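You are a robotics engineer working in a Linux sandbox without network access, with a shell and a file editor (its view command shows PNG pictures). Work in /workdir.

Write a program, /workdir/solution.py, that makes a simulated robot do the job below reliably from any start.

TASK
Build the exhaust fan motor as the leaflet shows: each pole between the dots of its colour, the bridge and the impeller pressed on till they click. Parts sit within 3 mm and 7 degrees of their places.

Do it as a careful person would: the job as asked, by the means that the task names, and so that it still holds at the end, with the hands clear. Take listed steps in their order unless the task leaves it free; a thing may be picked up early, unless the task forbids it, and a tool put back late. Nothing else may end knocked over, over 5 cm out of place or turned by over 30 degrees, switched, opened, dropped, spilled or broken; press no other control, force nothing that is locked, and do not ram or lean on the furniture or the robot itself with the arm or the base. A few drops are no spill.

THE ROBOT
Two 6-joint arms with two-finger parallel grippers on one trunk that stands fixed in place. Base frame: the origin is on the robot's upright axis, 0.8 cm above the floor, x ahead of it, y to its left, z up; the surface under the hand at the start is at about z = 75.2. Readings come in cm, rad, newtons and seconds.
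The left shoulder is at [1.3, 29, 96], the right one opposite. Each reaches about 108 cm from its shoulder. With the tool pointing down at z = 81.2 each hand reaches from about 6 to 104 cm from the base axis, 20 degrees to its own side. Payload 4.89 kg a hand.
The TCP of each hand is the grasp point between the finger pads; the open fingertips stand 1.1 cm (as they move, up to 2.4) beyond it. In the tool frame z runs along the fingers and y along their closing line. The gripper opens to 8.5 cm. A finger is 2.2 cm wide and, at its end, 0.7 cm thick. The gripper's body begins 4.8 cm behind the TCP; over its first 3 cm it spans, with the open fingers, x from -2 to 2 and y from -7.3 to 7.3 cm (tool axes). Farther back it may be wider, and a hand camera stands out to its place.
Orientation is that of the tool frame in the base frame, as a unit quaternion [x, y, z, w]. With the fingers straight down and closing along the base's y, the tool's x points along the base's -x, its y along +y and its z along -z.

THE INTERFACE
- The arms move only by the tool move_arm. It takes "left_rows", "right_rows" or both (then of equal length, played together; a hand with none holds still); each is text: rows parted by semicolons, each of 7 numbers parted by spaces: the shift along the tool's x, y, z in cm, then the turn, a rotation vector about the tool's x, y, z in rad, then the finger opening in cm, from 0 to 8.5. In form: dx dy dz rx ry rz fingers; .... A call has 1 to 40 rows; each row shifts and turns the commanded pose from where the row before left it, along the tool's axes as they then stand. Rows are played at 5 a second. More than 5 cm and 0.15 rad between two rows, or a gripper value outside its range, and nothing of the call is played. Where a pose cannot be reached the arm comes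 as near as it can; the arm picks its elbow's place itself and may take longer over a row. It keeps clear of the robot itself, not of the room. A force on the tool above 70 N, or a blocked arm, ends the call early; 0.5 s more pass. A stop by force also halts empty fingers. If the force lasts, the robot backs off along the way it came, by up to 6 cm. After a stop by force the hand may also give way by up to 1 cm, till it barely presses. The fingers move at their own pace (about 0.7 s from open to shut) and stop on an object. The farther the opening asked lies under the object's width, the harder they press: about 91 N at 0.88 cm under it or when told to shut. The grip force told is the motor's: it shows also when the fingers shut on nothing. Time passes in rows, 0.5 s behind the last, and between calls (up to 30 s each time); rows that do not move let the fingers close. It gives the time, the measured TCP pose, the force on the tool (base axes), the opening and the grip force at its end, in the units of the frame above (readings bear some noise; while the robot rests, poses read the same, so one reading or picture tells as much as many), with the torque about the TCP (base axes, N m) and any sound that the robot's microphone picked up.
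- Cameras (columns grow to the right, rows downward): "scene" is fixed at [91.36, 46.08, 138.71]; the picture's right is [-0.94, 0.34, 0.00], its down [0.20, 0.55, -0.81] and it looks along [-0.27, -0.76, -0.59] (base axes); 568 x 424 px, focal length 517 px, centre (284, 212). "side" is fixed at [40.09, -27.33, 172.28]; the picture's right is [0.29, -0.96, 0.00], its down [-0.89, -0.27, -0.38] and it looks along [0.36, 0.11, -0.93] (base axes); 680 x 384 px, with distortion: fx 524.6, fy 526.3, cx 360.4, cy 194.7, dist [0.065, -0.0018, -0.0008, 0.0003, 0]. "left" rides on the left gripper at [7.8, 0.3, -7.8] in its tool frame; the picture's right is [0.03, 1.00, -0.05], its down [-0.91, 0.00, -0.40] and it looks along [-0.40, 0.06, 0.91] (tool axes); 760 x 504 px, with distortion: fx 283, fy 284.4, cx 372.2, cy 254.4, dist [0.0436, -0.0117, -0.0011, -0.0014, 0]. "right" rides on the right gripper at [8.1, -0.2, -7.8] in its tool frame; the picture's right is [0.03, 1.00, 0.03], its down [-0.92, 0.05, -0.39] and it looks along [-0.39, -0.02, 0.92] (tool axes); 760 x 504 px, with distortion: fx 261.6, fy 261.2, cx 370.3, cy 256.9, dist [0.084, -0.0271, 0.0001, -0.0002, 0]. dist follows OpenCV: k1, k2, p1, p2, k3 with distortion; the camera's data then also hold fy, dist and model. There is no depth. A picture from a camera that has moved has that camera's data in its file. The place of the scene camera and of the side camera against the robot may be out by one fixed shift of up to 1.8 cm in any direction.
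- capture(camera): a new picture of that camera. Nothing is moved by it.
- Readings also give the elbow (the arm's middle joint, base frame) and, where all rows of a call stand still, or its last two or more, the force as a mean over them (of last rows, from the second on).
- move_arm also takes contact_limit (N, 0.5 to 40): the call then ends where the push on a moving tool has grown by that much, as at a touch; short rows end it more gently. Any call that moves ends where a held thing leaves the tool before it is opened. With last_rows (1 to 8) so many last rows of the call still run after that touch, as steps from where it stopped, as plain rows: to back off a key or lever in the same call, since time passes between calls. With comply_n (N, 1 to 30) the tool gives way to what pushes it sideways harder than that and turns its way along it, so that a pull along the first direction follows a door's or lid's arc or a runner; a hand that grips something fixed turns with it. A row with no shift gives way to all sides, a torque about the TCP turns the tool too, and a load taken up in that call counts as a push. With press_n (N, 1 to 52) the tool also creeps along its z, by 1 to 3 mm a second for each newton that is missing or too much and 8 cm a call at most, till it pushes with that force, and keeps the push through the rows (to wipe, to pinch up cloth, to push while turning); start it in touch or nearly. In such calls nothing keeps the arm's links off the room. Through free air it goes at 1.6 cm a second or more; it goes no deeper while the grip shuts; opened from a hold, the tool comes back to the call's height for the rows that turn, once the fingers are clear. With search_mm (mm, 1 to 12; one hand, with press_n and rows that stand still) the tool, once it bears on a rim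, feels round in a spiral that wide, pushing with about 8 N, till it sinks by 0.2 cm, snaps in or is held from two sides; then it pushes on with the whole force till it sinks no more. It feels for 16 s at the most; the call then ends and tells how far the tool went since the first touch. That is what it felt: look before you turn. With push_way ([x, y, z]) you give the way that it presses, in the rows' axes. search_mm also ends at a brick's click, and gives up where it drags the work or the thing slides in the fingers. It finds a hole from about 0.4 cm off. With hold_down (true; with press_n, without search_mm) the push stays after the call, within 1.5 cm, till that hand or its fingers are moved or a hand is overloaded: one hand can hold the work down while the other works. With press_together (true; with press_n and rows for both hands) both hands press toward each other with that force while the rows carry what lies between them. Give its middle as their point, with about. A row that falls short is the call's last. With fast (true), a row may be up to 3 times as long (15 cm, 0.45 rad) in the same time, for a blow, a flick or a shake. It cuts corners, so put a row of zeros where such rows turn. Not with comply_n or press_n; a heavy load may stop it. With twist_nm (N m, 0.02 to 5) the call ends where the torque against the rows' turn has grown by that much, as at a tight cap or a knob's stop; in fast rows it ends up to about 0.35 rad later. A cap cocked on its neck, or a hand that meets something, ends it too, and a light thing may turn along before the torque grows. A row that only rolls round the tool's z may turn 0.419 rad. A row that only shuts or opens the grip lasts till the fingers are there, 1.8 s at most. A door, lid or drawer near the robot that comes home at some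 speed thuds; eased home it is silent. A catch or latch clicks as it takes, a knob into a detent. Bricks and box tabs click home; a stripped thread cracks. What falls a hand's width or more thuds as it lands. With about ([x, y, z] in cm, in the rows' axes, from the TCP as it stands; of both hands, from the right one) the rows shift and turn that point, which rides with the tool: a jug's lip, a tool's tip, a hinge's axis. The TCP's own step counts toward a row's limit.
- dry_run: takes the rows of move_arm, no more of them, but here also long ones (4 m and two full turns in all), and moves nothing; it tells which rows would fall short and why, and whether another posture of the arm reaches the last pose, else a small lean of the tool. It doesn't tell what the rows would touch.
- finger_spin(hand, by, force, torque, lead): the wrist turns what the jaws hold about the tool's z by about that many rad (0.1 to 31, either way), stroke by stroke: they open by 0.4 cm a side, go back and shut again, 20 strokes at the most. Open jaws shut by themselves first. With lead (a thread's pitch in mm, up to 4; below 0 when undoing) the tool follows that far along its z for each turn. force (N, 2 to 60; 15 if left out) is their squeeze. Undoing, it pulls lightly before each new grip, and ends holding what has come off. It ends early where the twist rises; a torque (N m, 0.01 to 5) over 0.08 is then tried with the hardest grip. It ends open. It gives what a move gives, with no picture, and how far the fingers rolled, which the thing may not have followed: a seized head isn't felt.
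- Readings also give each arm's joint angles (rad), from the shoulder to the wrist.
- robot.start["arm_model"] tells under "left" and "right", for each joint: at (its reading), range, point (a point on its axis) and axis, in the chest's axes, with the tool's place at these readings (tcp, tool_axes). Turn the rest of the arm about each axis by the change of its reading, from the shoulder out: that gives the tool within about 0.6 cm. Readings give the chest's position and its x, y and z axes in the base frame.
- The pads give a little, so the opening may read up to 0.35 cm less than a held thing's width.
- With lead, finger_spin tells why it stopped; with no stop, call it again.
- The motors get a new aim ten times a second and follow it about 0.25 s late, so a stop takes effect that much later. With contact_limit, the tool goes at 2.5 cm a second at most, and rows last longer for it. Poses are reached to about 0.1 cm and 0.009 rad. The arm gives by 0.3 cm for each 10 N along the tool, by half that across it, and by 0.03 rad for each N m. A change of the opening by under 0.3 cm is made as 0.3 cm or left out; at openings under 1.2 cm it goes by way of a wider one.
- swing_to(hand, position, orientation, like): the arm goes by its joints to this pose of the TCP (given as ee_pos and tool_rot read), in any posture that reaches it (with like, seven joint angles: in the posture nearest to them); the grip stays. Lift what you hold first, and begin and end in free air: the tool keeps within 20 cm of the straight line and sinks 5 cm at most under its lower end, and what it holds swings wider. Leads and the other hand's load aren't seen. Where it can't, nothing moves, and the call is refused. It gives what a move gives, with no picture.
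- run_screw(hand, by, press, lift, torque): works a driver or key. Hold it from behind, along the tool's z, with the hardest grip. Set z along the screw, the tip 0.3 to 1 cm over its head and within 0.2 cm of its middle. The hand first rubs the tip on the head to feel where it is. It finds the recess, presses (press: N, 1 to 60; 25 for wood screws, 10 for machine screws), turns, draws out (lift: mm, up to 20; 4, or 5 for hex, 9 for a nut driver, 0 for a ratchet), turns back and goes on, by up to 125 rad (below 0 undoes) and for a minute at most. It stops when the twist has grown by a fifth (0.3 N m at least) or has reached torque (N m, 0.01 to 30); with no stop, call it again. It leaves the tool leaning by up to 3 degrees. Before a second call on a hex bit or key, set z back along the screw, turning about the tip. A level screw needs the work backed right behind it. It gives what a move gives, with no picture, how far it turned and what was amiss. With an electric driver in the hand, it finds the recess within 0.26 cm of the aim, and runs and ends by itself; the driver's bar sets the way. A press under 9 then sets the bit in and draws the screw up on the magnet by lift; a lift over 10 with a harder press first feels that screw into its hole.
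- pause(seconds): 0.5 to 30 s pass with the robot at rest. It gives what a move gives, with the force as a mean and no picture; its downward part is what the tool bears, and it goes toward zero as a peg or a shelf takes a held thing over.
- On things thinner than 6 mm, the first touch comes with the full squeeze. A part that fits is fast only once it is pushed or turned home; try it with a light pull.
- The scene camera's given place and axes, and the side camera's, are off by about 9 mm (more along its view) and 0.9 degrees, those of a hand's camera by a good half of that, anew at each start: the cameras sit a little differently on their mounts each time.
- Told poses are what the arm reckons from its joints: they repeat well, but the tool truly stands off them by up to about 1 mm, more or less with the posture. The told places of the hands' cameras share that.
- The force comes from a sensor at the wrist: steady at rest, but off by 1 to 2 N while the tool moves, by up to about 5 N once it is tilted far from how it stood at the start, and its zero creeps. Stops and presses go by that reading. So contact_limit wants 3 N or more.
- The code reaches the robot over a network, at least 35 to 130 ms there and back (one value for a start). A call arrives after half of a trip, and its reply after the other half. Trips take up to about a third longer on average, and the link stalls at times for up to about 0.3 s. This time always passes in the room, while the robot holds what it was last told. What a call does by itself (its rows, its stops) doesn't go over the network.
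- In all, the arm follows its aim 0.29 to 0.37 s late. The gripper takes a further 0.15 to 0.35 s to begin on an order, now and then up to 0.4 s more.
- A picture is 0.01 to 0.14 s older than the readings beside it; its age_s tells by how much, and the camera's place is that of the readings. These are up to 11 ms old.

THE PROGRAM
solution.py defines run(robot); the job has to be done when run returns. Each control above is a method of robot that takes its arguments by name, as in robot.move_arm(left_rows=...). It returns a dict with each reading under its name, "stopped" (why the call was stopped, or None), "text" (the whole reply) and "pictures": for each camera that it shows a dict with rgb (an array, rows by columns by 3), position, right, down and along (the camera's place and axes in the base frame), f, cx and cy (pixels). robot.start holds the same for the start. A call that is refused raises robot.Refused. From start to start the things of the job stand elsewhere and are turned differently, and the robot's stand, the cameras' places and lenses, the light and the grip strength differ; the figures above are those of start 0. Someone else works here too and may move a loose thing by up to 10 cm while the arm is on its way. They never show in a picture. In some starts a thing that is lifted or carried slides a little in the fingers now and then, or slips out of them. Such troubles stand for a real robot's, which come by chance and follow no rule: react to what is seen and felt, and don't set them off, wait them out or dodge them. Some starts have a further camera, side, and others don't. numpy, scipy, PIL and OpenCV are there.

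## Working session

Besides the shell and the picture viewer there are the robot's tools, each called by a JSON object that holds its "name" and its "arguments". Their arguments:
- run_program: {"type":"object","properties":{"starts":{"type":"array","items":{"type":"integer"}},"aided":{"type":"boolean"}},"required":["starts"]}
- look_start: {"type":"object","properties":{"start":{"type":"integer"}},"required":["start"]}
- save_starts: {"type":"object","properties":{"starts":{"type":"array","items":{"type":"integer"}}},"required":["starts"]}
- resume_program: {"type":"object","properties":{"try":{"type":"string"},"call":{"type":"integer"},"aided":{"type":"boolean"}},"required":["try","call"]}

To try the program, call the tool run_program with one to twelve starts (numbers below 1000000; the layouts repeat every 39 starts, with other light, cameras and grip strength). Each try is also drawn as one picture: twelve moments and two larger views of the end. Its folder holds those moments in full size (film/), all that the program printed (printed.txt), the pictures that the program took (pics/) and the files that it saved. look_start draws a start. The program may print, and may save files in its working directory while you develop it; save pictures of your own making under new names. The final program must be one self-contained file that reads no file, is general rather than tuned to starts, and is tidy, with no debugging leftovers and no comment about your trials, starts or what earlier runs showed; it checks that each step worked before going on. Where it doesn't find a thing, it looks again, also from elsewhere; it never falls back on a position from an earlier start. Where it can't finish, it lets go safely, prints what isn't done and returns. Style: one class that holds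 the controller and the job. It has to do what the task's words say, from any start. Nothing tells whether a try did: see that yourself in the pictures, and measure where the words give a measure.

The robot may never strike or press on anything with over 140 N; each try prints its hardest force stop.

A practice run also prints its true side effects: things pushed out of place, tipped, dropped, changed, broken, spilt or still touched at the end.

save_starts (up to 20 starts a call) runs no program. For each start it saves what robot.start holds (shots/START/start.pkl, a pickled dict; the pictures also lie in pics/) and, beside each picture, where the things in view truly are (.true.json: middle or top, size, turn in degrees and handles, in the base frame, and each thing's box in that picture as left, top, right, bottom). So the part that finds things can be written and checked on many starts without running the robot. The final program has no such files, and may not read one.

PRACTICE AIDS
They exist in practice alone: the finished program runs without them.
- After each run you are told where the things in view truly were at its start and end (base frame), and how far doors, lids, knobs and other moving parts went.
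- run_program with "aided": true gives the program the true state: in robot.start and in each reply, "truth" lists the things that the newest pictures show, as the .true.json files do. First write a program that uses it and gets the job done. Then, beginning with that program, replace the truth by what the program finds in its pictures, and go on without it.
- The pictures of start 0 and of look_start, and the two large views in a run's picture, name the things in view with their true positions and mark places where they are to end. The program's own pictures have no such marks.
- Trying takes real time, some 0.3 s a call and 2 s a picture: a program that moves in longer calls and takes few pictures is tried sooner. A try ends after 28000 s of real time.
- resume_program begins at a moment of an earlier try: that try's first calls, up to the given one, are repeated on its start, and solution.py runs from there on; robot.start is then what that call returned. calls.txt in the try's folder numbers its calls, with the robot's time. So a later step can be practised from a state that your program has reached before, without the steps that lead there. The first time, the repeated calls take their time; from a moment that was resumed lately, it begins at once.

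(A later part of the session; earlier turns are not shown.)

View /workdir/runs/027_start225/film.png

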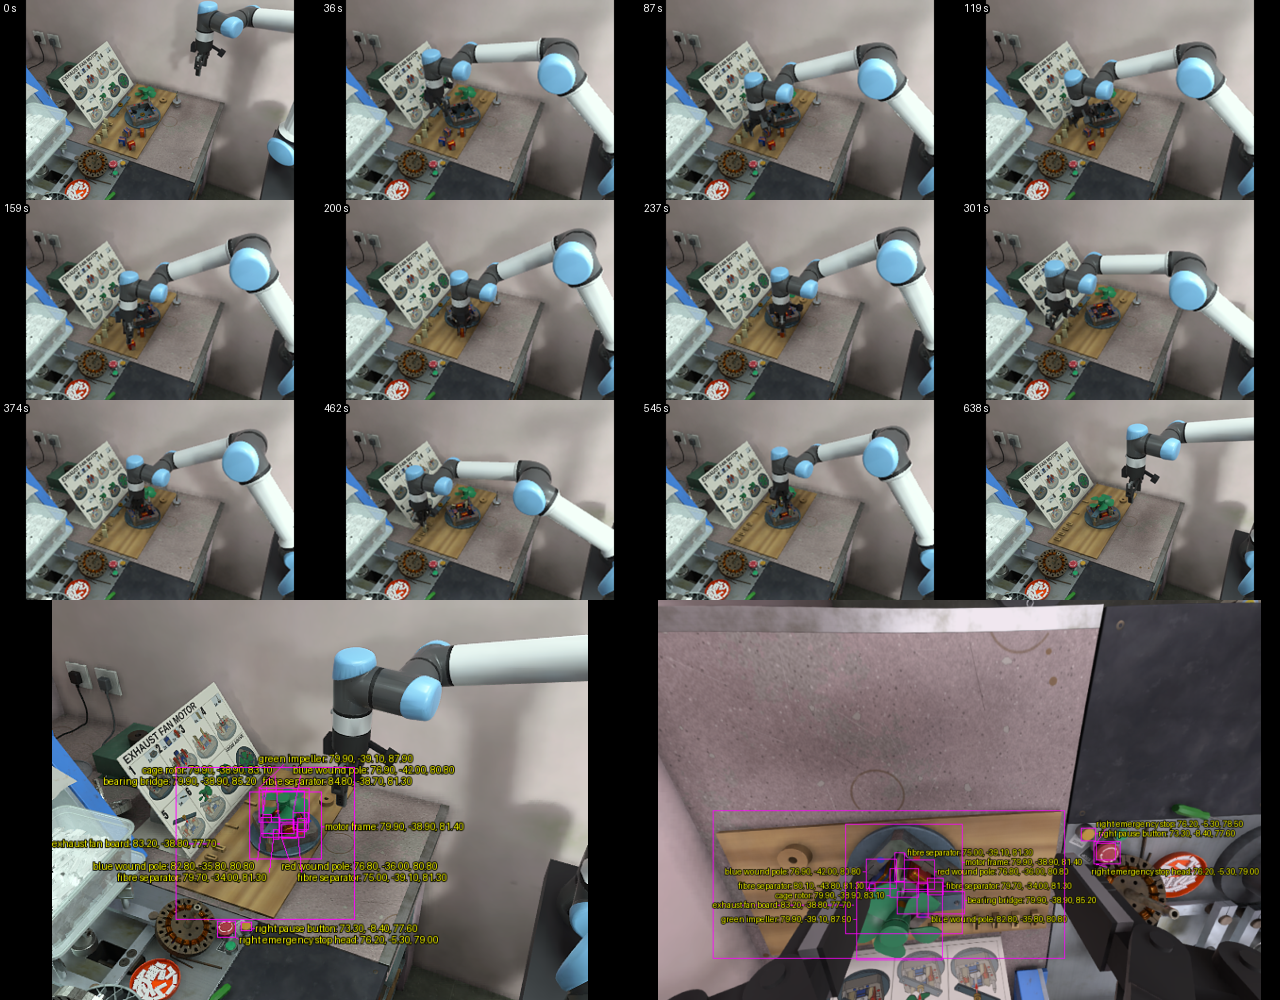

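View /workdir/runs/027_start217/film.png

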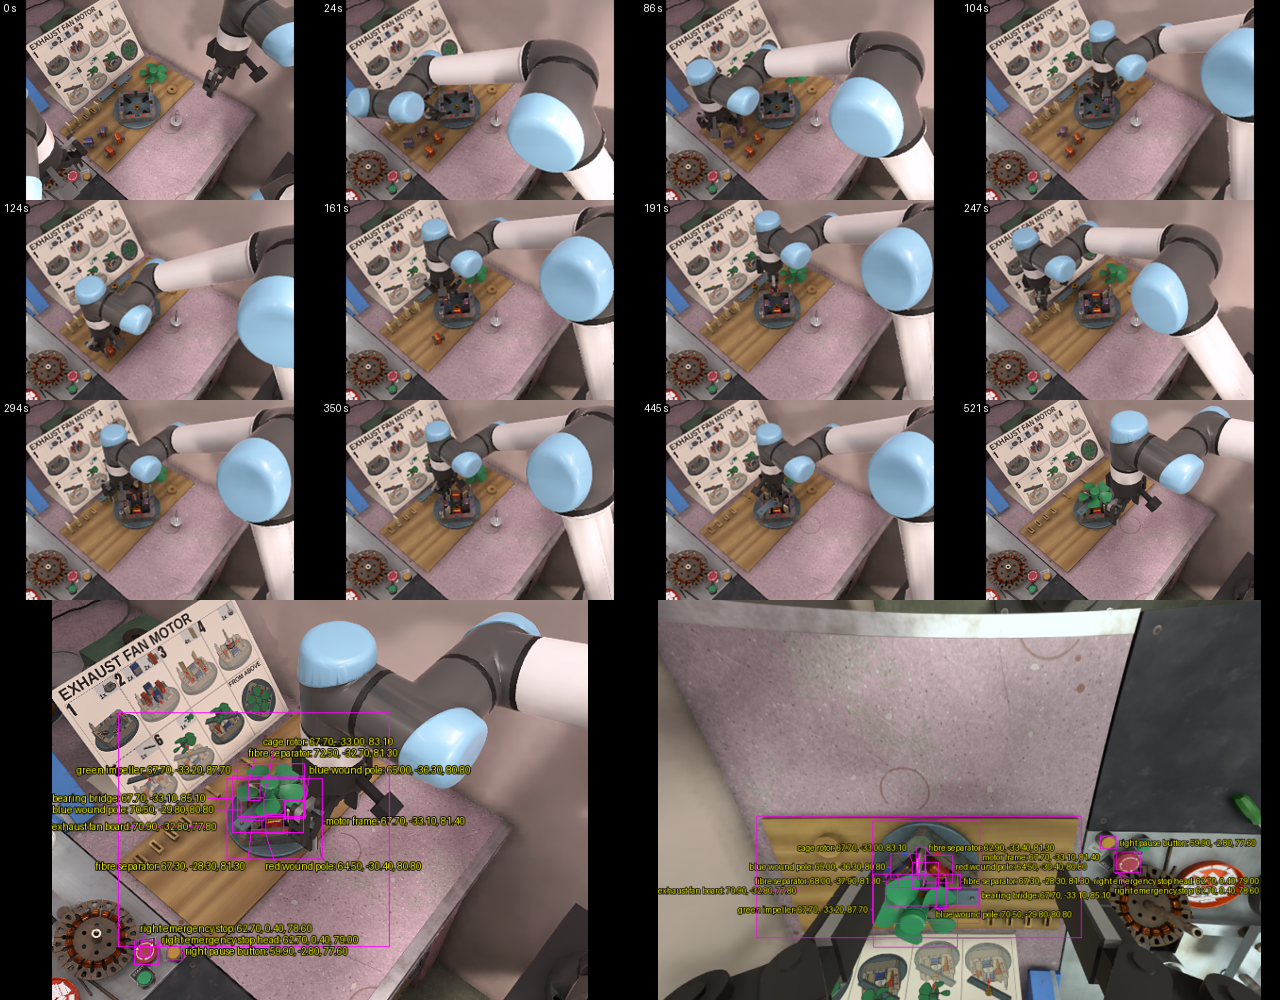

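{"name": "run_program", "arguments": {"starts": [228,229,231,232,233,4711], "aided": false}}

```text
start 228: the program ran to its end; ended at 480 s after 223 calls; force stops 0; side effects: none; picture: runs/028_start228/film.png
truly, at the start (base frame, cm): red wound pole middle [65.4, -19.0, 79.2], turned -52.0 degrees; fibre separator middle [79.0, -16.1, 79.7], turned 180.0 degrees; blue wound pole middle [56.7, -25.5, 79.2], turned -66.0 degrees; fibre separator middle [76.4, -19.9, 79.7], turned 162.0 degrees; red wound pole middle [67.7, -27.6, 79.2], turned -158.0 degrees; fibre separator middle [75.3, -23.6, 79.7], turned 162.0 degrees; blue wound pole middle [60.0, -14.9, 79.2], turned 25.0 degrees; fibre separator middle [74.4, -30.5, 79.7], turned -169.0 degrees; cage rotor middle [49.9, -53.2, 81.3], turned 6.0 degrees; bearing bridge middle [75.7, -42.2, 78.8], turned -97.0 degrees; green impeller middle [66.6, -57.4, 78.7], turned 173.0 degrees; motor frame middle [62.1, -38.5, 81.1], turned -97.0 degrees; small green screwdriver middle [56.4, 9.3, 82.7], turned -100.0 degrees; right emergency stop head middle [63.7, -4.7, 78.7], turned to -0.0 degrees (shut 0.0, open 45.0); right pause button middle [60.5, -7.4, 77.3], slid to -0.0 (shut 0.0, open 0.4); exhaust fan board middle [65.4, -38.9, 77.4], turned -97.0 degrees
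truly, at the end (base frame, cm): red wound pole middle [64.7, -41.9, 80.5], turned -52.0 degrees; fibre separator middle [62.7, -33.7, 81.0], turned -97.0 degrees; blue wound pole middle [58.8, -41.1, 80.5], turned -142.0 degrees; fibre separator middle [57.4, -38.0, 81.0], turned 174.0 degrees; red wound pole middle [59.5, -35.2, 80.5], turned 128.0 degrees; fibre separator middle [66.9, -39.2, 81.0], turned 174.0 degrees; blue wound pole middle [65.4, -35.9, 80.5], turned 38.0 degrees; fibre separator middle [61.6, -43.3, 81.0], turned 83.0 degrees; cage rotor middle [62.2, -38.5, 82.7], turned 59.0 degrees; bearing bridge middle [62.1, -38.5, 84.8], turned -97.0 degrees; green impeller middle [62.2, -38.7, 87.4], turned -97.0 degrees; motor frame middle [62.1, -38.5, 81.1], turned -97.0 degrees; exhaust fan board middle [65.4, -38.9, 77.4], turned -97.0 degrees; right pause button middle [60.5, -7.4, 77.3], slid to -0.0 (shut 0.0, open 0.4); right emergency stop head middle [63.7, -4.7, 78.7], turned to -0.0 degrees (shut 0.0, open 45.0); right emergency stop middle [63.7, -4.7, 78.2], slid to -0.0 (shut 0.0, open 0.5)
truly, parts that move: right emergency stop head turns from 0 (shut) to 45 (open) degrees: -0 at the start, -0 to -0 on the way, -0 at the end; right pause button slides from 0 (shut) to 4 (open) mm: -0 at the start, -0 to -0 on the way, -0 at the end; right emergency stop slides from 0 (shut) to 5 (open) mm: -0 at the start, -0 to -0 on the way, -0 at the end; tester power switch turns from -14 (shut) to 14 (open) degrees: -14 at the start, -14 to -14 on the way, -14 at the end; test button slides from 0 (shut) to 4 (open) mm: -0 at the start, -0 to -0 on the way, -0 at the end; right start button slides from 0 (shut) to 4 (open) mm: -0 at the start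, -0 to -0 on the way, -0 at the end
The motor is built.

start 229: the program ran to its end; ended at 564 s after 223 calls; force stops 0; side effects: none; picture: runs/028_start229/film.png
truly, at the start (base frame, cm): red wound pole middle [76.0, -22.8, 79.3], turned 4.0 degrees; fibre separator middle [84.5, -13.3, 79.8], turned -173.0 degrees; blue wound pole middle [77.3, -17.5, 79.3], turned 87.0 degrees; fibre separator middle [85.0, -19.9, 79.8], turned -175.0 degrees; red wound pole middle [70.1, -23.3, 79.3], turned 13.0 degrees; fibre separator middle [86.2, -21.8, 79.8], turned -173.0 degrees; blue wound pole middle [69.3, -17.2, 79.3], turned 65.0 degrees; fibre separator middle [86.5, -24.0, 79.8], turned -178.0 degrees; cage rotor middle [73.5, -52.6, 82.2], turned -173.0 degrees; bearing bridge middle [89.4, -37.8, 79.0], turned -83.0 degrees; green impeller middle [84.5, -53.5, 78.9], turned -173.0 degrees; right start button middle [66.9, -1.7, 77.6], slid to -0.0 (shut 0.0, open 0.4); right emergency stop head middle [69.7, -4.2, 79.0], turned to -0.0 degrees (shut 0.0, open 45.0); small green screwdriver middle [64.6, 13.2, 77.3], turned 114.0 degrees; right emergency stop middle [69.7, -4.2, 78.6], slid to -0.0 (shut 0.0, open 0.5); right pause button middle [67.1, -7.5, 77.6], slid to -0.0 (shut 0.0, open 0.4)
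truly, at the end (base frame, cm): red wound pole middle [79.4, -39.9, 80.5], turned -38.0 degrees; fibre separator middle [75.9, -33.0, 81.0], turned 97.0 degrees; blue wound pole middle [78.9, -34.3, 80.5], turned 51.0 degrees; fibre separator middle [76.9, -41.9, 81.0], turned 97.0 degrees; red wound pole middle [73.3, -34.9, 80.5], turned 142.0 degrees; fibre separator middle [80.9, -36.8, 81.0], turned -173.0 degrees; blue wound pole middle [74.0, -40.6, 80.5], turned -130.0 degrees; fibre separator middle [71.9, -37.9, 81.0], turned -173.0 degrees; cage rotor middle [76.4, -37.4, 82.6], turned -76.0 degrees; bearing bridge middle [76.3, -37.4, 84.5], turned -83.0 degrees; green impeller middle [76.4, -37.6, 87.0], turned -83.0 degrees; motor frame middle [76.3, -37.4, 81.1], turned -83.0 degrees; exhaust fan board middle [79.4, -37.0, 77.7], turned -83.0 degrees; wound stator middle [71.2, 30.4, 90.7], turned 138.0 degrees; right pause button middle [67.1, -7.5, 77.6], slid to -0.0 (shut 0.0, open 0.4); right emergency stop head middle [69.7, -4.2, 79.0], turned to -0.0 degrees (shut 0.0, open 45.0)
truly, parts that move: right start button slides from 0 (shut) to 4 (open) mm: -0 at the start, -0 to -0 on the way, -0 at the end; right emergency stop head turns from 0 (shut) to 45 (open) degrees: -0 at the start, -0 to -0 on the way, -0 at the end; right emergency stop slides from 0 (shut) to 5 (open) mm: -0 at the start, -0 to -0 on the way, -0 at the end; right pause button slides from 0 (shut) to 4 (open) mm: -0 at the start, -0 to -0 on the way, -0 at the end
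The motor is built.

start 231: the program ran to its end; ended at 485 s after 230 calls; force stops 0; side effects: none; picture: runs/028_start231/film.png
truly, at the start (base frame, cm): red wound pole middle [75.0, -26.7, 78.1], turned 140.0 degrees; fibre separator middle [91.4, -22.7, 78.6], turned 163.0 degrees; blue wound pole middle [75.0, -20.7, 78.1], turned -136.0 degrees; fibre separator middle [88.9, -24.8, 78.6], turned -169.0 degrees; red wound pole middle [81.7, -22.2, 78.1], turned -145.0 degrees; fibre separator middle [91.9, -26.4, 78.6], turned -174.0 degrees; blue wound pole middle [79.7, -30.1, 78.1], turned 88.0 degrees; fibre separator middle [91.0, -30.4, 78.6], turned -179.0 degrees; cage rotor middle [63.1, -45.5, 80.0], turned -109.0 degrees; bearing bridge middle [91.9, -43.8, 77.8], turned -93.0 degrees; green impeller middle [84.6, -58.2, 77.7], turned 177.0 degrees; small green screwdriver middle [71.2, 7.9, 76.2], turned 66.0 degrees; right start button middle [76.0, -4.6, 76.5], slid to -0.0 (shut 0.0, open 0.4); right emergency stop head middle [78.3, -7.5, 77.8], turned to -0.0 degrees (shut 0.0, open 45.0); right pause button middle [75.2, -10.3, 76.5], slid to -0.0 (shut 0.0, open 0.4); right emergency stop middle [78.3, -7.5, 77.4], slid to -0.0 (shut 0.0, open 0.5)
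truly, at the end (base frame, cm): red wound pole middle [76.8, -38.4, 79.3], turned 133.0 degrees; fibre separator middle [75.1, -41.1, 79.7], turned 177.0 degrees; blue wound pole middle [76.6, -44.0, 79.3], turned -138.0 degrees; fibre separator middle [83.8, -41.6, 79.7], turned 177.0 degrees; red wound pole middle [82.0, -44.2, 79.3], turned -48.0 degrees; fibre separator middle [79.2, -45.7, 79.7], turned 87.0 degrees; blue wound pole middle [82.3, -38.7, 79.3], turned 43.0 degrees; fibre separator middle [79.7, -37.0, 79.7], turned 87.0 degrees; cage rotor middle [79.4, -41.3, 81.3], turned -146.0 degrees; bearing bridge middle [79.4, -41.3, 83.2], turned -93.0 degrees; green impeller middle [79.4, -41.5, 85.6], turned -92.0 degrees; motor frame middle [79.4, -41.3, 79.8], turned -93.0 degrees; exhaust fan board middle [82.3, -41.5, 76.5], turned -93.0 degrees; right pause button middle [75.2, -10.3, 76.5], slid to -0.0 (shut 0.0, open 0.4); right emergency stop head middle [78.3, -7.5, 77.8], turned to -0.0 degrees (shut 0.0, open 45.0); right emergency stop middle [78.3, -7.5, 77.4], slid to -0.0 (shut 0.0, open 0.5)
truly, parts that move: right start button slides from 0 (shut) to 4 (open) mm: -0 at the start, -0 to -0 on the way, -0 at the end; right emergency stop head turns from 0 (shut) to 45 (open) degrees: -0 at the start, -0 to -0 on the way, -0 at the end; right pause button slides from 0 (shut) to 4 (open) mm: -0 at the start, -0 to -0 on the way, -0 at the end; right emergency stop slides from 0 (shut) to 5 (open) mm: -0 at the start, -0 to -0 on the way, -0 at the end
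The motor is built.

start 232: the program ran to its end; ended at 549 s after 230 calls; force stops 0; side effects: none; picture: runs/028_start232/film.png
truly, at the start (base frame, cm): red wound pole middle [81.6, -9.9, 79.4], turned 117.0 degrees; fibre separator middle [91.6, -7.4, 79.9], turned -173.0 degrees; blue wound pole middle [81.0, -17.5, 79.4], turned -124.0 degrees; fibre separator middle [91.7, -12.5, 79.9], turned -175.0 degrees; red wound pole middle [73.0, -16.4, 79.4], turned 29.0 degrees; fibre separator middle [91.5, -14.6, 79.9], turned -164.0 degrees; blue wound pole middle [75.1, -10.9, 79.4], turned 164.0 degrees; fibre separator middle [92.0, -20.8, 79.9], turned -166.0 degrees; cage rotor middle [67.8, -39.0, 81.3], turned 22.0 degrees; bearing bridge middle [94.6, -32.0, 79.0], turned -85.0 degrees; green impeller middle [89.0, -47.5, 78.9], turned -175.0 degrees; right pause button middle [73.5, -0.9, 77.7], slid to -0.0 (shut 0.0, open 0.4); right start button middle [73.5, 4.9, 77.7], slid to -0.0 (shut 0.0, open 0.4); small green screwdriver middle [67.7, 21.6, 77.4], turned 36.0 degrees; right emergency stop head middle [76.3, 2.3, 79.1], turned to -0.0 degrees (shut 0.0, open 45.0); right emergency stop middle [76.3, 2.3, 78.6], slid to -0.0 (shut 0.0, open 0.5)
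truly, at the end (base frame, cm): red wound pole middle [78.5, -28.6, 80.6], turned 139.0 degrees; fibre separator middle [81.9, -35.5, 81.0], turned 94.0 degrees; blue wound pole middle [78.9, -34.1, 80.6], turned -130.0 degrees; fibre separator middle [77.0, -31.4, 81.0], turned -176.0 degrees; red wound pole middle [84.6, -33.6, 80.6], turned -41.0 degrees; fibre separator middle [86.1, -30.7, 81.0], turned -176.0 degrees; blue wound pole middle [84.2, -28.1, 80.6], turned 50.0 degrees; fibre separator middle [81.2, -26.6, 81.0], turned 94.0 degrees; cage rotor middle [81.6, -31.1, 82.7], turned -8.0 degrees; bearing bridge middle [81.6, -31.1, 84.6], turned -86.0 degrees; green impeller middle [81.6, -31.3, 87.0], turned -84.0 degrees; motor frame middle [81.6, -31.1, 81.1], turned -86.0 degrees; exhaust fan board middle [84.6, -30.9, 77.7], turned -85.0 degrees; right pause button middle [73.5, -0.9, 77.7], slid to -0.0 (shut 0.0, open 0.4); right emergency stop head middle [76.3, 2.3, 79.1], turned to -0.0 degrees (shut 0.0, open 45.0); right emergency stop middle [76.3, 2.3, 78.6], slid to -0.0 (shut 0.0, open 0.5)
truly, parts that move: right pause button slides from 0 (shut) to 4 (open) mm: -0 at the start, -0 to -0 on the way, -0 at the end; right start button slides from 0 (shut) to 4 (open) mm: -0 at the start, -0 to -0 on the way, -0 at the end; right emergency stop head turns from 0 (shut) to 45 (open) degrees: -0 at the start, -0 to -0 on the way, -0 at the end; right emergency stop slides from 0 (shut) to 5 (open) mm: -0 at the start, -0 to -0 on the way, -0 at the end
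The motor is built.

start 233: the program ran to its end; ended at 559 s after 243 calls; force stops 0; side effects: none; picture: runs/028_start233/film.png
truly, at the start (base frame, cm): red wound pole middle [74.5, -15.1, 79.1], turned -150.0 degrees; fibre separator middle [84.9, -12.7, 79.6], turned 170.0 degrees; blue wound pole middle [68.6, -13.4, 79.1], turned 45.0 degrees; fibre separator middle [86.3, -14.9, 79.6], turned -176.0 degrees; red wound pole middle [70.0, -19.1, 79.1], turned -153.0 degrees; fibre separator middle [86.5, -18.6, 79.6], turned -176.0 degrees; blue wound pole middle [77.2, -21.4, 79.1], turned 54.0 degrees; fibre separator middle [87.1, -21.2, 79.6], turned 179.0 degrees; cage rotor middle [71.3, -50.9, 82.1], turned -176.0 degrees; bearing bridge middle [89.1, -35.8, 78.7], turned -86.0 degrees; green impeller middle [83.0, -52.4, 78.6], turned -176.0 degrees; right emergency stop head middle [70.4, -1.2, 78.5], turned to -0.0 degrees (shut 0.0, open 45.0); right start button middle [67.7, 1.4, 77.1], slid to -0.0 (shut 0.0, open 0.4); right pause button middle [67.7, -4.4, 77.1], slid to -0.0 (shut 0.0, open 0.4); right emergency stop middle [70.4, -1.2, 78.1], slid to -0.0 (shut 0.0, open 0.5); small green screwdriver middle [62.1, 14.1, 76.9], turned 56.0 degrees
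truly, at the end (base frame, cm): red wound pole middle [78.4, -37.5, 80.3], turned -41.0 degrees; fibre separator middle [74.9, -30.0, 80.8], turned 94.0 degrees; blue wound pole middle [78.0, -31.6, 80.3], turned 49.0 degrees; fibre separator middle [75.5, -39.6, 80.8], turned 94.0 degrees; red wound pole middle [72.0, -31.9, 80.3], turned 139.0 degrees; fibre separator middle [80.0, -34.4, 80.8], turned -176.0 degrees; blue wound pole middle [72.4, -37.9, 80.3], turned -131.0 degrees; fibre separator middle [70.4, -35.0, 80.8], turned -176.0 degrees; cage rotor middle [75.2, -34.7, 82.6], turned -79.0 degrees; bearing bridge middle [75.2, -34.7, 84.6], turned -86.0 degrees; green impeller middle [75.2, -34.9, 87.3], turned -86.0 degrees; motor frame middle [75.2, -34.7, 80.9], turned -86.0 degrees; exhaust fan board middle [78.4, -34.5, 77.3], turned -86.0 degrees; right pause button middle [67.7, -4.4, 77.1], slid to -0.0 (shut 0.0, open 0.4); right emergency stop head middle [70.4, -1.2, 78.5], turned to -0.0 degrees (shut 0.0, open 45.0); small green screwdriver middle [62.1, 14.1, 76.9], turned 56.0 degrees
truly, parts that move: right emergency stop head turns from 0 (shut) to 45 (open) degrees: -0 at the start, -0 to -0 on the way, -0 at the end; right start button slides from 0 (shut) to 4 (open) mm: -0 at the start, -0 to -0 on the way, -0 at the end; right pause button slides from 0 (shut) to 4 (open) mm: -0 at the start, -0 to -0 on the way, -0 at the end; right emergency stop slides from 0 (shut) to 5 (open) mm: -0 at the start, -0 to -0 on the way, -0 at the end
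Setback: the red pole is no longer where it was.
The motor is built.

start 4711: the program ran to its end; ended at 587 s after 237 calls; force stops 0; side effects: none; picture: runs/028_start4711/film.png
truly, at the start (base frame, cm): red wound pole middle [67.6, -20.7, 78.6], turned -84.0 degrees; fibre separator middle [77.1, -11.5, 79.1], turned -178.0 degrees; blue wound pole middle [66.8, -13.2, 78.6], turned -19.0 degrees; fibre separator middle [73.5, -18.2, 79.1], turned 172.0 degrees; red wound pole middle [58.3, -22.9, 78.6], turned -77.0 degrees; fibre separator middle [75.5, -20.5, 79.1], turned -179.0 degrees; blue wound pole middle [55.9, -15.8, 78.6], turned 54.0 degrees; fibre separator middle [75.7, -22.5, 79.1], turned -170.0 degrees; cage rotor middle [46.5, -51.3, 77.9], turned 92.0 degrees; bearing bridge middle [77.4, -37.9, 78.2], turned -89.0 degrees; green impeller middle [70.5, -54.3, 78.1], turned -179.0 degrees; right emergency stop head middle [60.1, -2.5, 78.0], turned to -0.0 degrees (shut 0.0, open 45.0); right emergency stop middle [60.1, -2.5, 77.6], slid to -0.0 (shut 0.0, open 0.5); rusty wound stator middle [66.2, 1.3, 81.7], turned -157.0 degrees; right start button middle [57.5, 0.2, 76.7], slid to -0.0 (shut 0.0, open 0.4); right pause button middle [57.2, -5.6, 76.7], slid to -0.0 (shut 0.0, open 0.4)
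truly, at the end (base frame, cm): red wound pole middle [66.5, -39.2, 79.8], turned -44.0 degrees; fibre separator middle [63.5, -41.0, 80.3], turned 91.0 degrees; blue wound pole middle [60.5, -39.3, 79.8], turned -134.0 degrees; fibre separator middle [63.2, -31.4, 80.3], turned 91.0 degrees; red wound pole middle [60.3, -33.2, 79.8], turned 137.0 degrees; fibre separator middle [58.6, -36.3, 80.3], turned 2.0 degrees; blue wound pole middle [66.3, -33.1, 79.8], turned 47.0 degrees; fibre separator middle [68.2, -36.1, 80.3], turned -179.0 degrees; cage rotor middle [63.4, -36.3, 82.1], turned -116.0 degrees; bearing bridge middle [63.4, -36.2, 84.2], turned -89.0 degrees; green impeller middle [63.4, -36.4, 86.8], turned -91.0 degrees; motor frame middle [63.4, -36.2, 80.5], turned -89.0 degrees; wound stator middle [64.8, 31.8, 89.8], turned 133.0 degrees; exhaust fan board middle [66.7, -36.1, 76.8], turned -89.0 degrees; small green screwdriver middle [54.6, 13.3, 76.4], turned 122.0 degrees; right pause button middle [57.2, -5.6, 76.7], slid to -0.0 (shut 0.0, open 0.4)
truly, parts that move: right emergency stop head turns from 0 (shut) to 45 (open) degrees: -0 at the start, -0 to -0 on the way, -0 at the end; right emergency stop slides from 0 (shut) to 5 (open) mm: -0 at the start, -0 to -0 on the way, -0 at the end; right start button slides from 0 (shut) to 4 (open) mm: -0 at the start, -0 to -0 on the way, -0 at the end; right pause button slides from 0 (shut) to 4 (open) mm: -0 at the start, -0 to -0 on the way, -0 at the end; tester power switch turns from -14 (shut) to 14 (open) degrees: -14 at the start, -14 to -14 on the way, -14 at the end
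The motor is built.
```

```bash
cd /workdir && ls runs/028_start4711 runs/028_start4711/pics | head -40; ls runs/028_start4711/pics | wc -l; for d in runs/027_* runs/028_*; do echo "$d: clicks $(grep -ci click $d/calls.txt) thuds $(grep -ci thud $d/calls.txt)"; done; head -5 runs/028_start4711/calls.txt
```

```text
runs/028_start4711:
calls.txt
film
film.png
pics
printed.txt
solution.py

runs/028_start4711/pics:
000_left.json
000_left.png
000_right.json
000_right.png
000_scene.json
000_scene.png
000_side.json
000_side.png
003_right.json
003_right.png
006_right.json
006_right.png
009_right.json
009_right.png
011_right.json
011_right.png
014_right.json
014_right.png
016_right.json
016_right.png
019_right.json
019_right.png
021_right.json
021_right.png
024_right.json
024_right.png
026_right.json
026_right.png
029_right.json
029_right.png
031_right.json
160
runs/027_start217: clicks 0 thuds 0
runs/027_start220: clicks 0 thuds 0
runs/027_start221: clicks 0 thuds 0
runs/027_start223: clicks 0 thuds 0
runs/027_start225: clicks 0 thuds 0
runs/027_start227: clicks 0 thuds 0
runs/028_start228: clicks 0 thuds 0
runs/028_start229: clicks 0 thuds 0
runs/028_start231: clicks 0 thuds 0
runs/028_start232: clicks 0 thuds 0
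runs/028_start233: clicks 0 thuds 0
runs/028_start4711: clicks 0 thuds 0
1 1.7 s move_arm
2 4.4 s move_arm
3 4.5 s capture
4 8.6 s move_arm
5 8.7 s capture
```

```bash
cd /workdir && sed -n 420,880p solution.py
```

```text
def fingertip(opening):
    """How far the fingertips stand beyond the TCP."""
    return float(np.interp(opening, [0, 1.5, 3, 5, 7, 8.5], [2.35, 2.35, 2.28, 2.05, 1.6, 1.08]))


def fingertips(opening):
    """The outer corners of the fingers' ends."""
    return grid([-1.1, 1.1], [-opening / 2 - .75, opening / 2 + .75], [fingertip(opening)])


def hand_shape(opening):
    """Wrist, camera and plug; then what the camera sees of the hand: the palm and the fingers."""
    tip, half = fingertip(opening), opening / 2
    wrist = circle(4.2, count=12)
    pieces = [np.r_[level(wrist, -30), level(wrist, -7.5)], grid([6.8, 11.2], [-2, 2], [-11.5, -8.6]),
              grid([-6.5, -3], [-2.5, 2.5], [-13.5, -8]), grid([-2, 2], [-4, 4], [-8, -4.8])]
    for sign in (1, -1):
        link = np.r_[grid([-2, 2], [min(half + .2, .62 * half + .45), half + 3.2], [tip - 4.2, tip - 6]),
                     grid([-2, 2], [.6, half / 2 + 5.3], [-8])]
        back = np.r_[grid([-.8, .8], [half + .3, half + 1.2], [tip - .3]), grid([-.8, .8], [half + 1.5], [tip - .65]),
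                     grid([-.8, .8], [half + .3, half + 1.65], [tip - 4.5])]
        finger = [grid([-1.1, 1.1], [half, half + .75], [tip - 3.8, tip]), back, link]
        pieces += [corners * [1, sign, 1] for corners in finger]
    return shape([('solid', corners.astype(float)) for corners in pieces])


# ----------------------------------------------------------------- vision

def make_view(picture):
    told = shift(picture['position'])
    left, _, right = np.linalg.svd(np.c_[picture['right'], picture['down'], picture['along']])
    told[:3, :3] = left @ right
    return Record(image=np.asarray(picture['rgb'], np.float32), told=told, pose=told, screens=[], maps={},
                  focal=np.array([picture['f'], picture.get('fy', picture['f'])]),
                  centre=np.array([picture['cx'], picture['cy']]),
                  lens=np.array(picture.get('dist', np.zeros(5)), float))


def project(view, points, pose=None):
    """Pixels of points; those out of the lens's range land far outside the picture."""
    pose = view.pose if pose is None else pose
    local = (points - pose[:3, 3]) @ pose[:3, :3]
    depth = np.maximum(local[..., 2], 1e-3)
    x, y = local[..., 0] / depth, local[..., 1] / depth
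    k1, k2, p1, p2, k3 = view.lens
    r = x * x + y * y
    gain = np.where(r < 2.4, 1 + r * (k1 + r * (k2 + r * k3)), 9.)
    bent = np.stack([x * gain + 2 * p1 * x * y + p2 * (r + 2 * x * x),
                     y * gain + p1 * (r + 2 * y * y) + 2 * p2 * x * y], -1)
    return np.clip(bent * view.focal + view.centre, -9999, 9999)


def cast(view, pixels, z):
    """Where the rays through these pixels meet the level z."""
    flat = (np.reshape(pixels, (-1, 1, 2)) - view.centre) / view.focal
    flat = cv2.undistortPoints(flat, np.eye(3), view.lens).reshape(-1, 2)
    rays = level(flat, 1.) @ view.pose[:3, :3].T
    return view.pose[:3, 3] + rays * ((z - view.pose[2, 3]) / np.minimum(rays[:, 2:], -1e-3))


def inside(view, pixels, border=4):
    height, width = view.image.shape[:2]
    return ((pixels > border) & (pixels < [width - border - 1, height - border - 1])).all(-1)


def sample(image, pixels):
    flat = pixels.reshape(-1, 2).astype(np.float32)
    padded = np.pad(flat, ((0, 1024 - len(flat) % 1024), (0, 0))).reshape(-1, 1024, 2)
    values = cv2.remap(image, padded, None, cv2.INTER_LINEAR)
    return values.reshape(-1, *image.shape[2:])[:len(flat)].reshape(*pixels.shape[:-1], *image.shape[2:])


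def in_sight(view, points, others=()):
    """Which points lie in the picture, behind neither the hand nor one of the other bodies."""
    seen = inside(view, project(view, points))
    for body, pose in list(others) + [(body, view.told @ pose) for body, pose in view.screens]:
        back = inverse(pose)
        seen[seen] = ~hidden(body, moved(back, points[seen]), moved(back, view.pose[:3, 3]), -.05)
    return seen


def seen_edges(view, body, pose, others=()):
    """Visible edge points in the body's axes, with their pixels and their normals in the picture."""
    edges = outline(body, moved(inverse(pose), view.pose[:3, 3]))
    points = moved(pose, edges[:, :3])
    end_on = np.abs((unit(points - view.pose[:3, 3]) * (edges[:, 3:] @ pose[:3, :3].T)).sum(1)) > .97
    edges = edges[in_sight(view, points, others) & ~end_on]
    pixels = project(view, moved(pose, edges[:, :3]))
    along = unit(project(view, moved(pose, edges[:, :3] + .01 * edges[:, 3:])) - pixels)
    return edges[:, :3], pixels, along[:, ::-1] * [1, -1]


def shown_share(view, body, pose, others):
    """How much of the body's near side the picture shows."""
    return in_sight(view, moved(pose, outline(body, moved(inverse(pose), view.pose[:3, 3]))[:, :3]), others).mean()


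def match_edges(view, body, pose, reach, others=()):
    """Pairs each visible edge point with the likeliest step of colour within reach (pixels) of it.

    A point is worth more, the fewer edges run the way that its own does.
    """
    points, pixels, normals = seen_edges(view, body, pose, others)
    worth = (normals @ np.linalg.inv(normals.T @ normals + (.04 * len(points) + 1) * np.eye(2)) * normals).sum(1)
    worth *= len(points) / max(worth.sum(), 1e-9)
    steps = np.arange(-reach - 1.5, reach + 1.6, .5)
    spots = pixels[:, None] + steps[:, None] * normals[:, None]
    along = (normals[:, ::-1] * [1, -1])[:, None]
    profile = np.mean([sample(view.image, spots + side * along) for side in (-1.5, -.5, .5, 1.5)], 0)
    slope = norm(profile[:, 3:] + profile[:, 2:-1] - profile[:, 1:-2] - profile[:, :-3]) / 2
    slope /= np.sqrt(profile.mean((1, 2)) / 100 + .2)[:, None]
    before, here, after = slope[:, :-2], slope[:, 1:-1], slope[:, 2:]
    offset = steps[2:-3] + .25 + .25 * (after - before) / np.maximum(2 * here - before - after, 1e-6)
    peak = (here >= before) & (here > after) & (here > 3.5)
    merit = np.where(peak, np.sqrt(here) * np.exp(-np.minimum(np.abs(offset) / reach, 3) ** 2), 0)
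    rows, best = np.arange(len(points)), merit.argmax(1)
    found = merit[rows, best] > 0
    offset, strength = offset[rows, best][found], here[rows, best][found]
    return Record(points=points[found], normals=normals[found], pixels=pixels[found] + offset[:, None] * normals[found],
                  weight=np.minimum(strength / 14, 1.), worth=worth[found], total=len(points))


def misfit(view, match, pose):
    return ((project(view, moved(pose, match.points)) - match.pixels) * match.normals).sum(1)


def solve(errors, start, weight, spread, soft):
    """Robust least squares of errors(x), with x held near 0 to within spread."""
    x = start.copy()
    first = errors(x)
    slopes = np.array([errors(x + step) - first for step in 1e-4 * np.eye(len(x))]).T / 1e-4
    for _ in range(4):
        left = first + slopes @ (x - start)
        weighted = slopes.T * weight / (1 + (left / soft) ** 2) ** 2
        x -= np.linalg.solve(weighted @ slopes + np.diag(spread ** -2.), weighted @ left + x / spread ** 2)
    return x


def fit(views, body, pose, spread, others, basis=None):
    """Refines a pose on the body's edges. spread says how far it may be out along and about the basis's axes.

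    Gives the pose and the share of the visible edge points that then lie on an edge of the pictures.
    """
    pivot = np.eye(4) if basis is None else basis.copy()
    if basis is None:
        pivot[:3, 3] = moved(pose, body.corners.mean(0))
    rest = inverse(pivot) @ pose
    x, share = np.zeros(6), 0.
    for reach in (4, 3, 2, 1.5):
        matches = [match_edges(view, body, pivot @ nudge(x) @ rest, reach, others) for view in views]
        weight = np.concatenate([match.weight for match in matches])
        if len(weight) < 12:
            return pose, 0.

        def errors(six):
            tried = pivot @ nudge(six) @ rest
            return np.concatenate([misfit(view, match, tried) for view, match in zip(views, matches)])

        x = solve(errors, x, weight * 25 * len(views) / len(weight), np.array(spread, float), .7 * reach)
        worth = np.sqrt(weight) * np.concatenate([match.worth for match in matches])
        share = worth[np.abs(errors(x)) < .7].sum() / sum(match.total for match in matches)
    return pivot @ nudge(x) @ rest, share


def dot_blobs(view):
    """The middles of the compact red and blue patches of a picture, each with 0 for red or 1 for blue."""
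    red, green, blue = np.log(cv2.GaussianBlur(view.image, (0, 0), .8) + 12).transpose(2, 0, 1)
    found = []
    for colour, mask in enumerate(((red - green > .42) & (green - blue < .9 * (red - green)),
                                   (blue - green > .25) & (blue - red > .4))):
        _, _, boxes, middles = cv2.connectedComponentsWithStats(mask.astype(np.uint8))
        found += [[*middle, colour] for (_, _, width, height, area), middle in zip(boxes[1:], middles[1:])
                  if 8 < area < 900 and area > .55 * width * height and max(width, height) < 2.2 * min(width, height)]
    return np.reshape(found, (-1, 3))


def find_dots(view, z):
    """The frame's ring of dots, taken to lie at the level z: the frame's pose, and the dots' pixels and colours."""
    blobs = dot_blobs(view)
    if len(blobs) < 5:
        return None
    places = cast(view, blobs[:, :2], z) @ [1, 1j, 0]
    model = DOTS @ [1, 1j, 0]
    best = None
    for first, second, other in grid(range(len(blobs)), range(len(blobs)), [3, 4, 5]):
        factor = (places[second] - places[first]) / (model[other] - model[0])
        if not .8 < abs(factor) < 1.2:
            continue
        middle = places[first] - factor * model[0]
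        factor /= 1j ** round(np.angle(factor) / (PI / 2))
        distances = np.abs((middle + factor * model)[:, None] - places)
        near = np.flatnonzero(distances.min(1) < .45)
        merit = (1 - distances.min(1)[near]).sum()
        if len(near) >= 6 and (best is None or merit > best.merit):
            mates = blobs[distances.argmin(1)[near]]
            best = Record(merit=merit, which=near, pixels=mates[:, :2], colours=mates[:, 2],
                          pose=shift(middle.real, middle.imag, z - RIM * abs(factor)) @ turn(Z * np.angle(factor)))
    return best


# ------------------------------------------------------ searching for a part

# A paint's ranges of log(red / green) and log(green / blue) against the board's wood, and how soft their ends are.
PAINTS = {'red': (.3, 9, -9, .35, .25), 'blue': (-9, .2, -9, -.5, .15), 'copper': (.12, 9, .12, 9, .15),
          'green': (-9, -.5, -.28, .6, .2), 'brass': (-.15, .3, .25, 9, .15), 'slate': (-.58, -.24, -.68, -.2, .1),
          'cream': (-.26, -.045, -.2, .12, .04), 'steel': (-.34, -.02, -.56, -.1, .06)}
SPIRAL = np.c_[np.arccos(np.linspace(-.995, .995, 200)), 2.39996 * np.arange(200)]
SEEN_FROM = Rotation.from_euler('yz', SPIRAL).apply(Z)
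EDGE_COUNT, PAINT_COUNT = 56, 24


def tint(view):
    logs = np.log(cv2.GaussianBlur(view.image, (0, 0), .8) + 6)
    return logs[..., :2] - logs[..., 1:]


def prepare(view, wood, others):
    """Maps of a picture: its paints, its edges' directions (sharp and blurred) and the depth of what is known in it."""
    if not view.maps:
        a, b = (tint(view) - np.float32(wood)).transpose(2, 0, 1)
        margins = [np.min([a - a0, a1 - a, b - b0, b1 - b], 0) / soft for a0, a1, b0, b1, soft in PAINTS.values()]
        view.maps['paint'] = np.clip(np.array(margins) + .5, 0, 1).astype(np.float16)
        layers = np.dstack([np.log(cv2.GaussianBlur(view.image.mean(2), (0, 0), .8) + 15), 1.5 * a, .7 * b])
        slope = cv2.Sobel(layers, -1, 1, 0, scale=1 / 8) + 1j * cv2.Sobel(layers, -1, 0, 1, scale=1 / 8)
        doubled = (slope ** 2).sum(2) / ((np.abs(slope) ** 2).sum(2) + .04 ** 2)
        for blur in (1., 3.):
            both = cv2.GaussianBlur(np.dstack([doubled.real, doubled.imag]), (0, 0), blur)
            view.maps[blur] = (both / np.sqrt(norm(both) + .1)[..., None]).astype(np.float16)
    depth = np.full(view.image.shape[:2], 999, np.float32)
    placed = list(others) + [(body, view.told @ pose) for body, pose in view.screens]
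    solids = [moved(pose, piece.corners) for body, pose in placed for piece in body.solids]
    for corners in sorted(solids, key=lambda corners: -(corners @ view.pose[:3, 2]).max()):
        pixels = project(view, corners)
        if inside(view, pixels).any():
            far = ((corners - view.pose[:3, 3]) @ view.pose[:3, 2]).max()
            cv2.fillConvexPoly(depth, cv2.convexHull(pixels.astype(np.int32)), float(far))
    depth[[0, -1]] = depth[:, [0, -1]] = 0
    view.maps['depth'] = depth


def aspects(body, middle):
    """For each side that the body may be seen from, some of its edge points, their tangents and some painted points."""
    def some(rows, count):
        return rows[((np.arange(count) + .5) * len(rows) / count).astype(int)]

    points, tangents, paints = [], [], []
    for eye in middle + 22 * SEEN_FROM:
        edges = outline(body, eye)
        edges = some(edges[np.abs(edges[:, 3:] @ unit(eye - middle)) < .93], EDGE_COUNT)
        patches = []
        for colour, skin in body.paint.items():
            shown = skin[((unit(eye - skin[:, :3]) * skin[:, 3:]).sum(1) > .2) & ~hidden(body, skin[:, :3], eye), :3]
            if len(shown):
                patches.append(level(some(shown, PAINT_COUNT), list(PAINTS).index(colour)))
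        patches = some(np.vstack(patches), PAINT_COUNT)
        points.append(np.r_[edges[:, :3], patches[:, :3]] - middle)
        tangents.append(edges[:, 3:])
        paints.append(patches[:, 3])
    return Record(points=np.float32(points), tangents=np.float32(tangents), paints=np.intp(paints))


def rate(views, kind, poses, blur):
    """How well the pictures show the part's edges and its paints at each of many poses of its balance point."""
    sums, counts = np.zeros((2, 2, len(poses)))
    for view in views:
        height, width = view.image.shape[:2]
        shown = np.flatnonzero(inside(view, project(view, poses[:, :3, 3])))
        for batch in np.array_split(shown, len(shown) // 600 + 1):
            local = np.float32(inverse(view.pose) @ poses[batch])
            back, middle = local[:, :3, :3].transpose(0, 2, 1), local[:, None, :3, 3]
            side = ((middle @ local[:, :3, :3])[:, 0] @ SEEN_FROM.T).argmin(1)
            x, y, z = (kind.aspects.points[side] @ back + middle).transpose(2, 0, 1)
            x, y = x / np.maximum(z, 1), y / np.maximum(z, 1)
            r = np.minimum(x * x + y * y, 3)
            gain = 1 + r * (float(view.lens[0]) + r * float(view.lens[1]))
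            column = np.clip(x * gain * float(view.focal[0]) + float(view.centre[0] + .5), 0, width - 1).astype(int)
            row = np.clip(y * gain * float(view.focal[1]) + float(view.centre[1] + .5), 0, height - 1).astype(int)
            pixel = row * width + column
            weight = (z < view.maps['depth'].take(pixel)) * np.minimum(22 / norm(middle), 1) ** 2
            tx, ty, tz = (kind.aspects.tangents[side] @ back).transpose(2, 0, 1)
            tx, ty = tx - x[:, :EDGE_COUNT] * tz, ty - y[:, :EDGE_COUNT] * tz
            doubled = view.maps[blur].reshape(-1, 2).take(pixel[:, :EDGE_COUNT], 0)
            edges = doubled[..., 0] * (ty * ty - tx * tx) - doubled[..., 1] * (2 * tx * ty)
            edges /= tx * tx + ty * ty + 1e-6
            paints = view.maps['paint'].take(kind.aspects.paints[side] * (height * width) + pixel[:, EDGE_COUNT:])
            for k, (values, weights) in enumerate(((edges, weight[:, :EDGE_COUNT]), (paints, weight[:, EDGE_COUNT:]))):
                sums[k, batch] += (values * weights).mean(1)
                counts[k, batch] += weights.mean(1)
    return sums / (counts + .5)


def leaders(poses, merits, count, apart):
    """The numbers of the best poses that differ from each other."""
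    order = np.argsort(-merits)[:40 * count]
    marks = (poses[order, :3] * [1.2, 1.2, 1.2, 1]).reshape(-1, 12)
    chosen = []
    while len(order) and len(chosen) < count:
        chosen.append(order[0])
        other = norm(marks - marks[0]) > apart
        order, marks = order[other], marks[other]
    return chosen


def climb(views, kind, poses, loose, count=60):
    """Betters the likeliest of many poses of the balance point; only loose ones may tilt and rise."""
    def merit(tried, blur):
        return np.dot([1, .45], rate(views, kind, tried, blur))

    random = np.random.default_rng(0)
    poses = poses[leaders(poses, merit(poses, 3.), count, 1.1)]
    freedom = np.array([1, 1, loose, loose, loose, 1.]) * np.repeat([1, 1.3 / kind.radius], 3)
    for size, blur in [(.3, 3.)] * (1 + 3 * loose) + [(.16, 3.), (.12, 1.), (.07, 1.)] * (1 + loose):
        steps = random.normal(size=(len(poses), 24, 6)) * size * freedom
        steps[:, 0] = 0
        steps, tried = steps.reshape(-1, 6), np.repeat(poses, 24, 0)
        tried = stack(Rotation.from_rotvec(steps[:, 3:]).as_matrix() @ tried[:, :3, :3], tried[:, :3, 3] + steps[:, :3])
        merits = merit(tried, blur).reshape(-1, 24)
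        poses = tried[24 * np.arange(len(poses)) + merits.argmax(1)]
    return poses[leaders(poses, merits.max(1), count, 1.1)]


# ---------------------------------------------------------------- the job

HAND_LENGTH, WRIST_LINK, ARM_OFFSET = 24.2, 10., 13.4
# Only the first looks go by the bench's nominal height; the true heights come from their pictures.
NOMINAL_BENCH = 75.8
ROUGH_RIM_HEIGHT = NOMINAL_BENCH + BOARD_THICKNESS + RIM
# Stands for the camera: the place looked at (x, y in the station's axes), the distance, the heading and the tilt.
SURVEY = [(4, 16, 22, 1.3, 0), (6, 15, 22, 0, .4), (5, 17, 22, -.6, 0), (-9, -7, 23, -.9, .3), (-9, -13, 23, -1.6, 0),
          (6, -12, 23, -.4, .1)]
OUTSKIRTS = [(16, 20, 24, .6, .3), (-20, 18, 22, 0, 0), (-22, -8, 22, -1.2, 0)]
OVERVIEWS = [(0, 0, 24, 0, .2), (0, 0, 26, 1.3, 0), (0, 0, 26, -1.3, 0)]
SLANTS = [(0, 0, 24, 1.5, .8), (0, 0, 24, 2.3, .75)]
LEANS = np.radians([0, 8, -8, 16, -16, 22, -22, 28, -28, 36, -36, 45, -45, 54, -54])
# The leaflet's steps, in their order.
STEPS = [('red pole', 'blue pole'), ('separator',), ('rotor',), ('bridge',), ('impeller',)]
WORK_AREA = grid(np.arange(-34, 31, .6), np.arange(-27, 34, .6), [0])
REST_SPOTS = np.r_[grid([-19, -21], [4, 10, -2, 16], [0]), grid([-13, -4, 4], [22, 14], [0])]
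# A part that bears within this height of its seat has found its way in.
ENTERED = .75
# How far a part is pushed when it offers no grip.
SHOVE = 4.5
# Shares of a body's edges that pictures bear out: to be still there, to be followed, to be sure, to count as a find.
FAINT, FAIR, SURE = .25, .33, .6
PROOF = {'red pole': .56, 'blue pole': .56, 'separator': .66, 'rotor': .52, 'bridge': .62, 'impeller': .62}
# How far a pose may be out: of any part, of one known to rest, of the frame, and of a part between the pads.
FREE, LEVEL = [.2, .2, .1, .04, .04, .1], [.12, .12, .02, .004, .004, .03]
STEADY, PINCHED = [.08, .08, .04, .001, .001, .004], [.06, .06, .1, .012, .02, .012]


def backed(tool, distance):
    """The tool drawn back as steeply upward as the plane of its pads allows."""
    return shift(distance * unit(Z - tool[2, 1] * tool[:3, 1])) @ tool


def vacant(points, others):
    """Which points lie in none of the other bodies."""
    free = np.ones(len(points), bool)
    for body, pose in others:
        free &= gaps(body, moved(inverse(pose), points), .3) > .12
    return free


def lying(up):
    """A turn that brings this axis of a part upward."""
    return inverse(axes(X if up[1] else Y, up))


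class Trouble(Exception):
    """A step did not work."""


class MotorBuilder:
    """Finds the kit by sight, and seats its parts one by one, checking each by sight, touch and sound."""

    def __init__(self, robot):
        self.robot = robot
        self.state = robot.start
        self.aim = self.tool()
        self.opening = 8.5
        self.sounds = ''
        joints = np.array(robot.start['arm_model']['right']['point']) + robot.start['chest position']
        self.shoulder = joints[0]
        self.brackets = []
        self.mount = np.eye(4)
        self.hands = {}
        self.station = self.frame = self.scale = self.wood = self.slot_colours = None
        self.frame_body = self.holders = self.room = None
        self.load = self.last_seen = None
        self.parts = []
        self.kinds = {}
        self.clicked_on = set()
        self.searches = self.setbacks = self.misses = 0
        self.random = np.random.default_rng(0)

    # ---- the arm

    def tool(self):
        pose = shift(self.state['right_ee_pos'])
        pose[:3, :3] = Rotation.from_quat(self.state['right_tool_rot']).as_matrix()
        return pose

    def hand(self, opening=None):
        opening = round(self.opening if opening is None else opening, 1)
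        if opening not in self.hands:
            self.hands[opening] = hand_shape(opening)
        return self.hands[opening]

    def posture(self, tool):
        """The forearm's far end for a tool pose, and the wrist's roll."""
        wrist = moved(tool, -HAND_LENGTH * Z)
        out = wrist - self.shoulder
        heading = np.arctan2(out[1], out[0]) - np.arcsin(ARM_OFFSET / max(norm(out[:2]), 14))
        side = np.array([-np.sin(heading), np.cos(heading), 0])
        ahead = unit(np.cross(tool[:3, 2], side))
        roll = np.arctan2(ahead @ tool[:3, 1], -ahead @ tool[:3, 0])
        return wrist - WRIST_LINK * ahead - ARM_OFFSET * side, roll

    def reachable(self, tool, spare=0.):
        """Whether the arm gets there with its forearm off the wall, the leaflet and the work."""
        end, roll = self.posture(tool)
        x, y, z = moved(inverse(self.station), end)
        clear = y > WALL + 6.5 + spare and z > (14 if x > -22 else 8) and x < 9 + .6 * z
        return clear and 22 < norm(end - self.shoulder) < 81.2 - spare and abs(roll) < 2.9 - .2 * spare

    def path(self, start, end, step=4.):
        """Poses from start to end on a straight line, the wrist rolling the way that its joint allows."""
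        first, last = self.posture(start)[1], self.posture(end)[1]
        sweep = abs(last - first) + 1.5 * norm(end[:3, 2] - start[:3, 2]) + norm(end[:2, 3] - start[:2, 3]) / 60
        least = int(max(norm(end[:3, 3] - start[:3, 3]) / step, sweep / .13)) + 1
        for count in (least, 2 * least, 4 * least):
            poses = [start]
            for share in np.arange(1, count + 1) / count:
                blend = start + share * (end - start)
                pose = axes(Y, blend[:3, 2], blend[:3, 3])
                poses.append(pose @ turn(Z * (first + share * (last - first) - self.posture(pose)[1])))
            if all(norm(rotvec(inverse(before) @ pose)) < .147 for before, pose in zip(poses, poses[1:])):
                break
        return poses[1:]

    def play(self, poses, **options):
        """Moves through the poses; gives why the arm stopped early, or None."""
        for begin in range(0, len(poses), 40):
            rows, before = [], self.aim
            for pose in poses[begin:begin + 40]:
                step = inverse(before) @ pose
                rows.append(' '.join(f'{value:.5f}' for value in (*step[:3, 3], *rotvec(step), self.opening)))
                before = pose
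            try:
                self.state = self.robot.move_arm(right_rows=';'.join(rows), **options)
            except self.robot.Refused as refusal:
                raise Trouble(f'the arm refused a move: {refusal}')
            heard = ''.join(each for each in self.state['text'].splitlines() if each.startswith('heard'))
            self.sounds += heard
            gave_way = self.state['stopped'] or 'press_n' in options
            self.aim = self.tool() if gave_way else before
            if 'pop' in heard:
                self.clicked_on.clear()
                raise Trouble('a pressed-on part came off')
            if self.load and not self.holding():
                part, self.load = self.load, None
```

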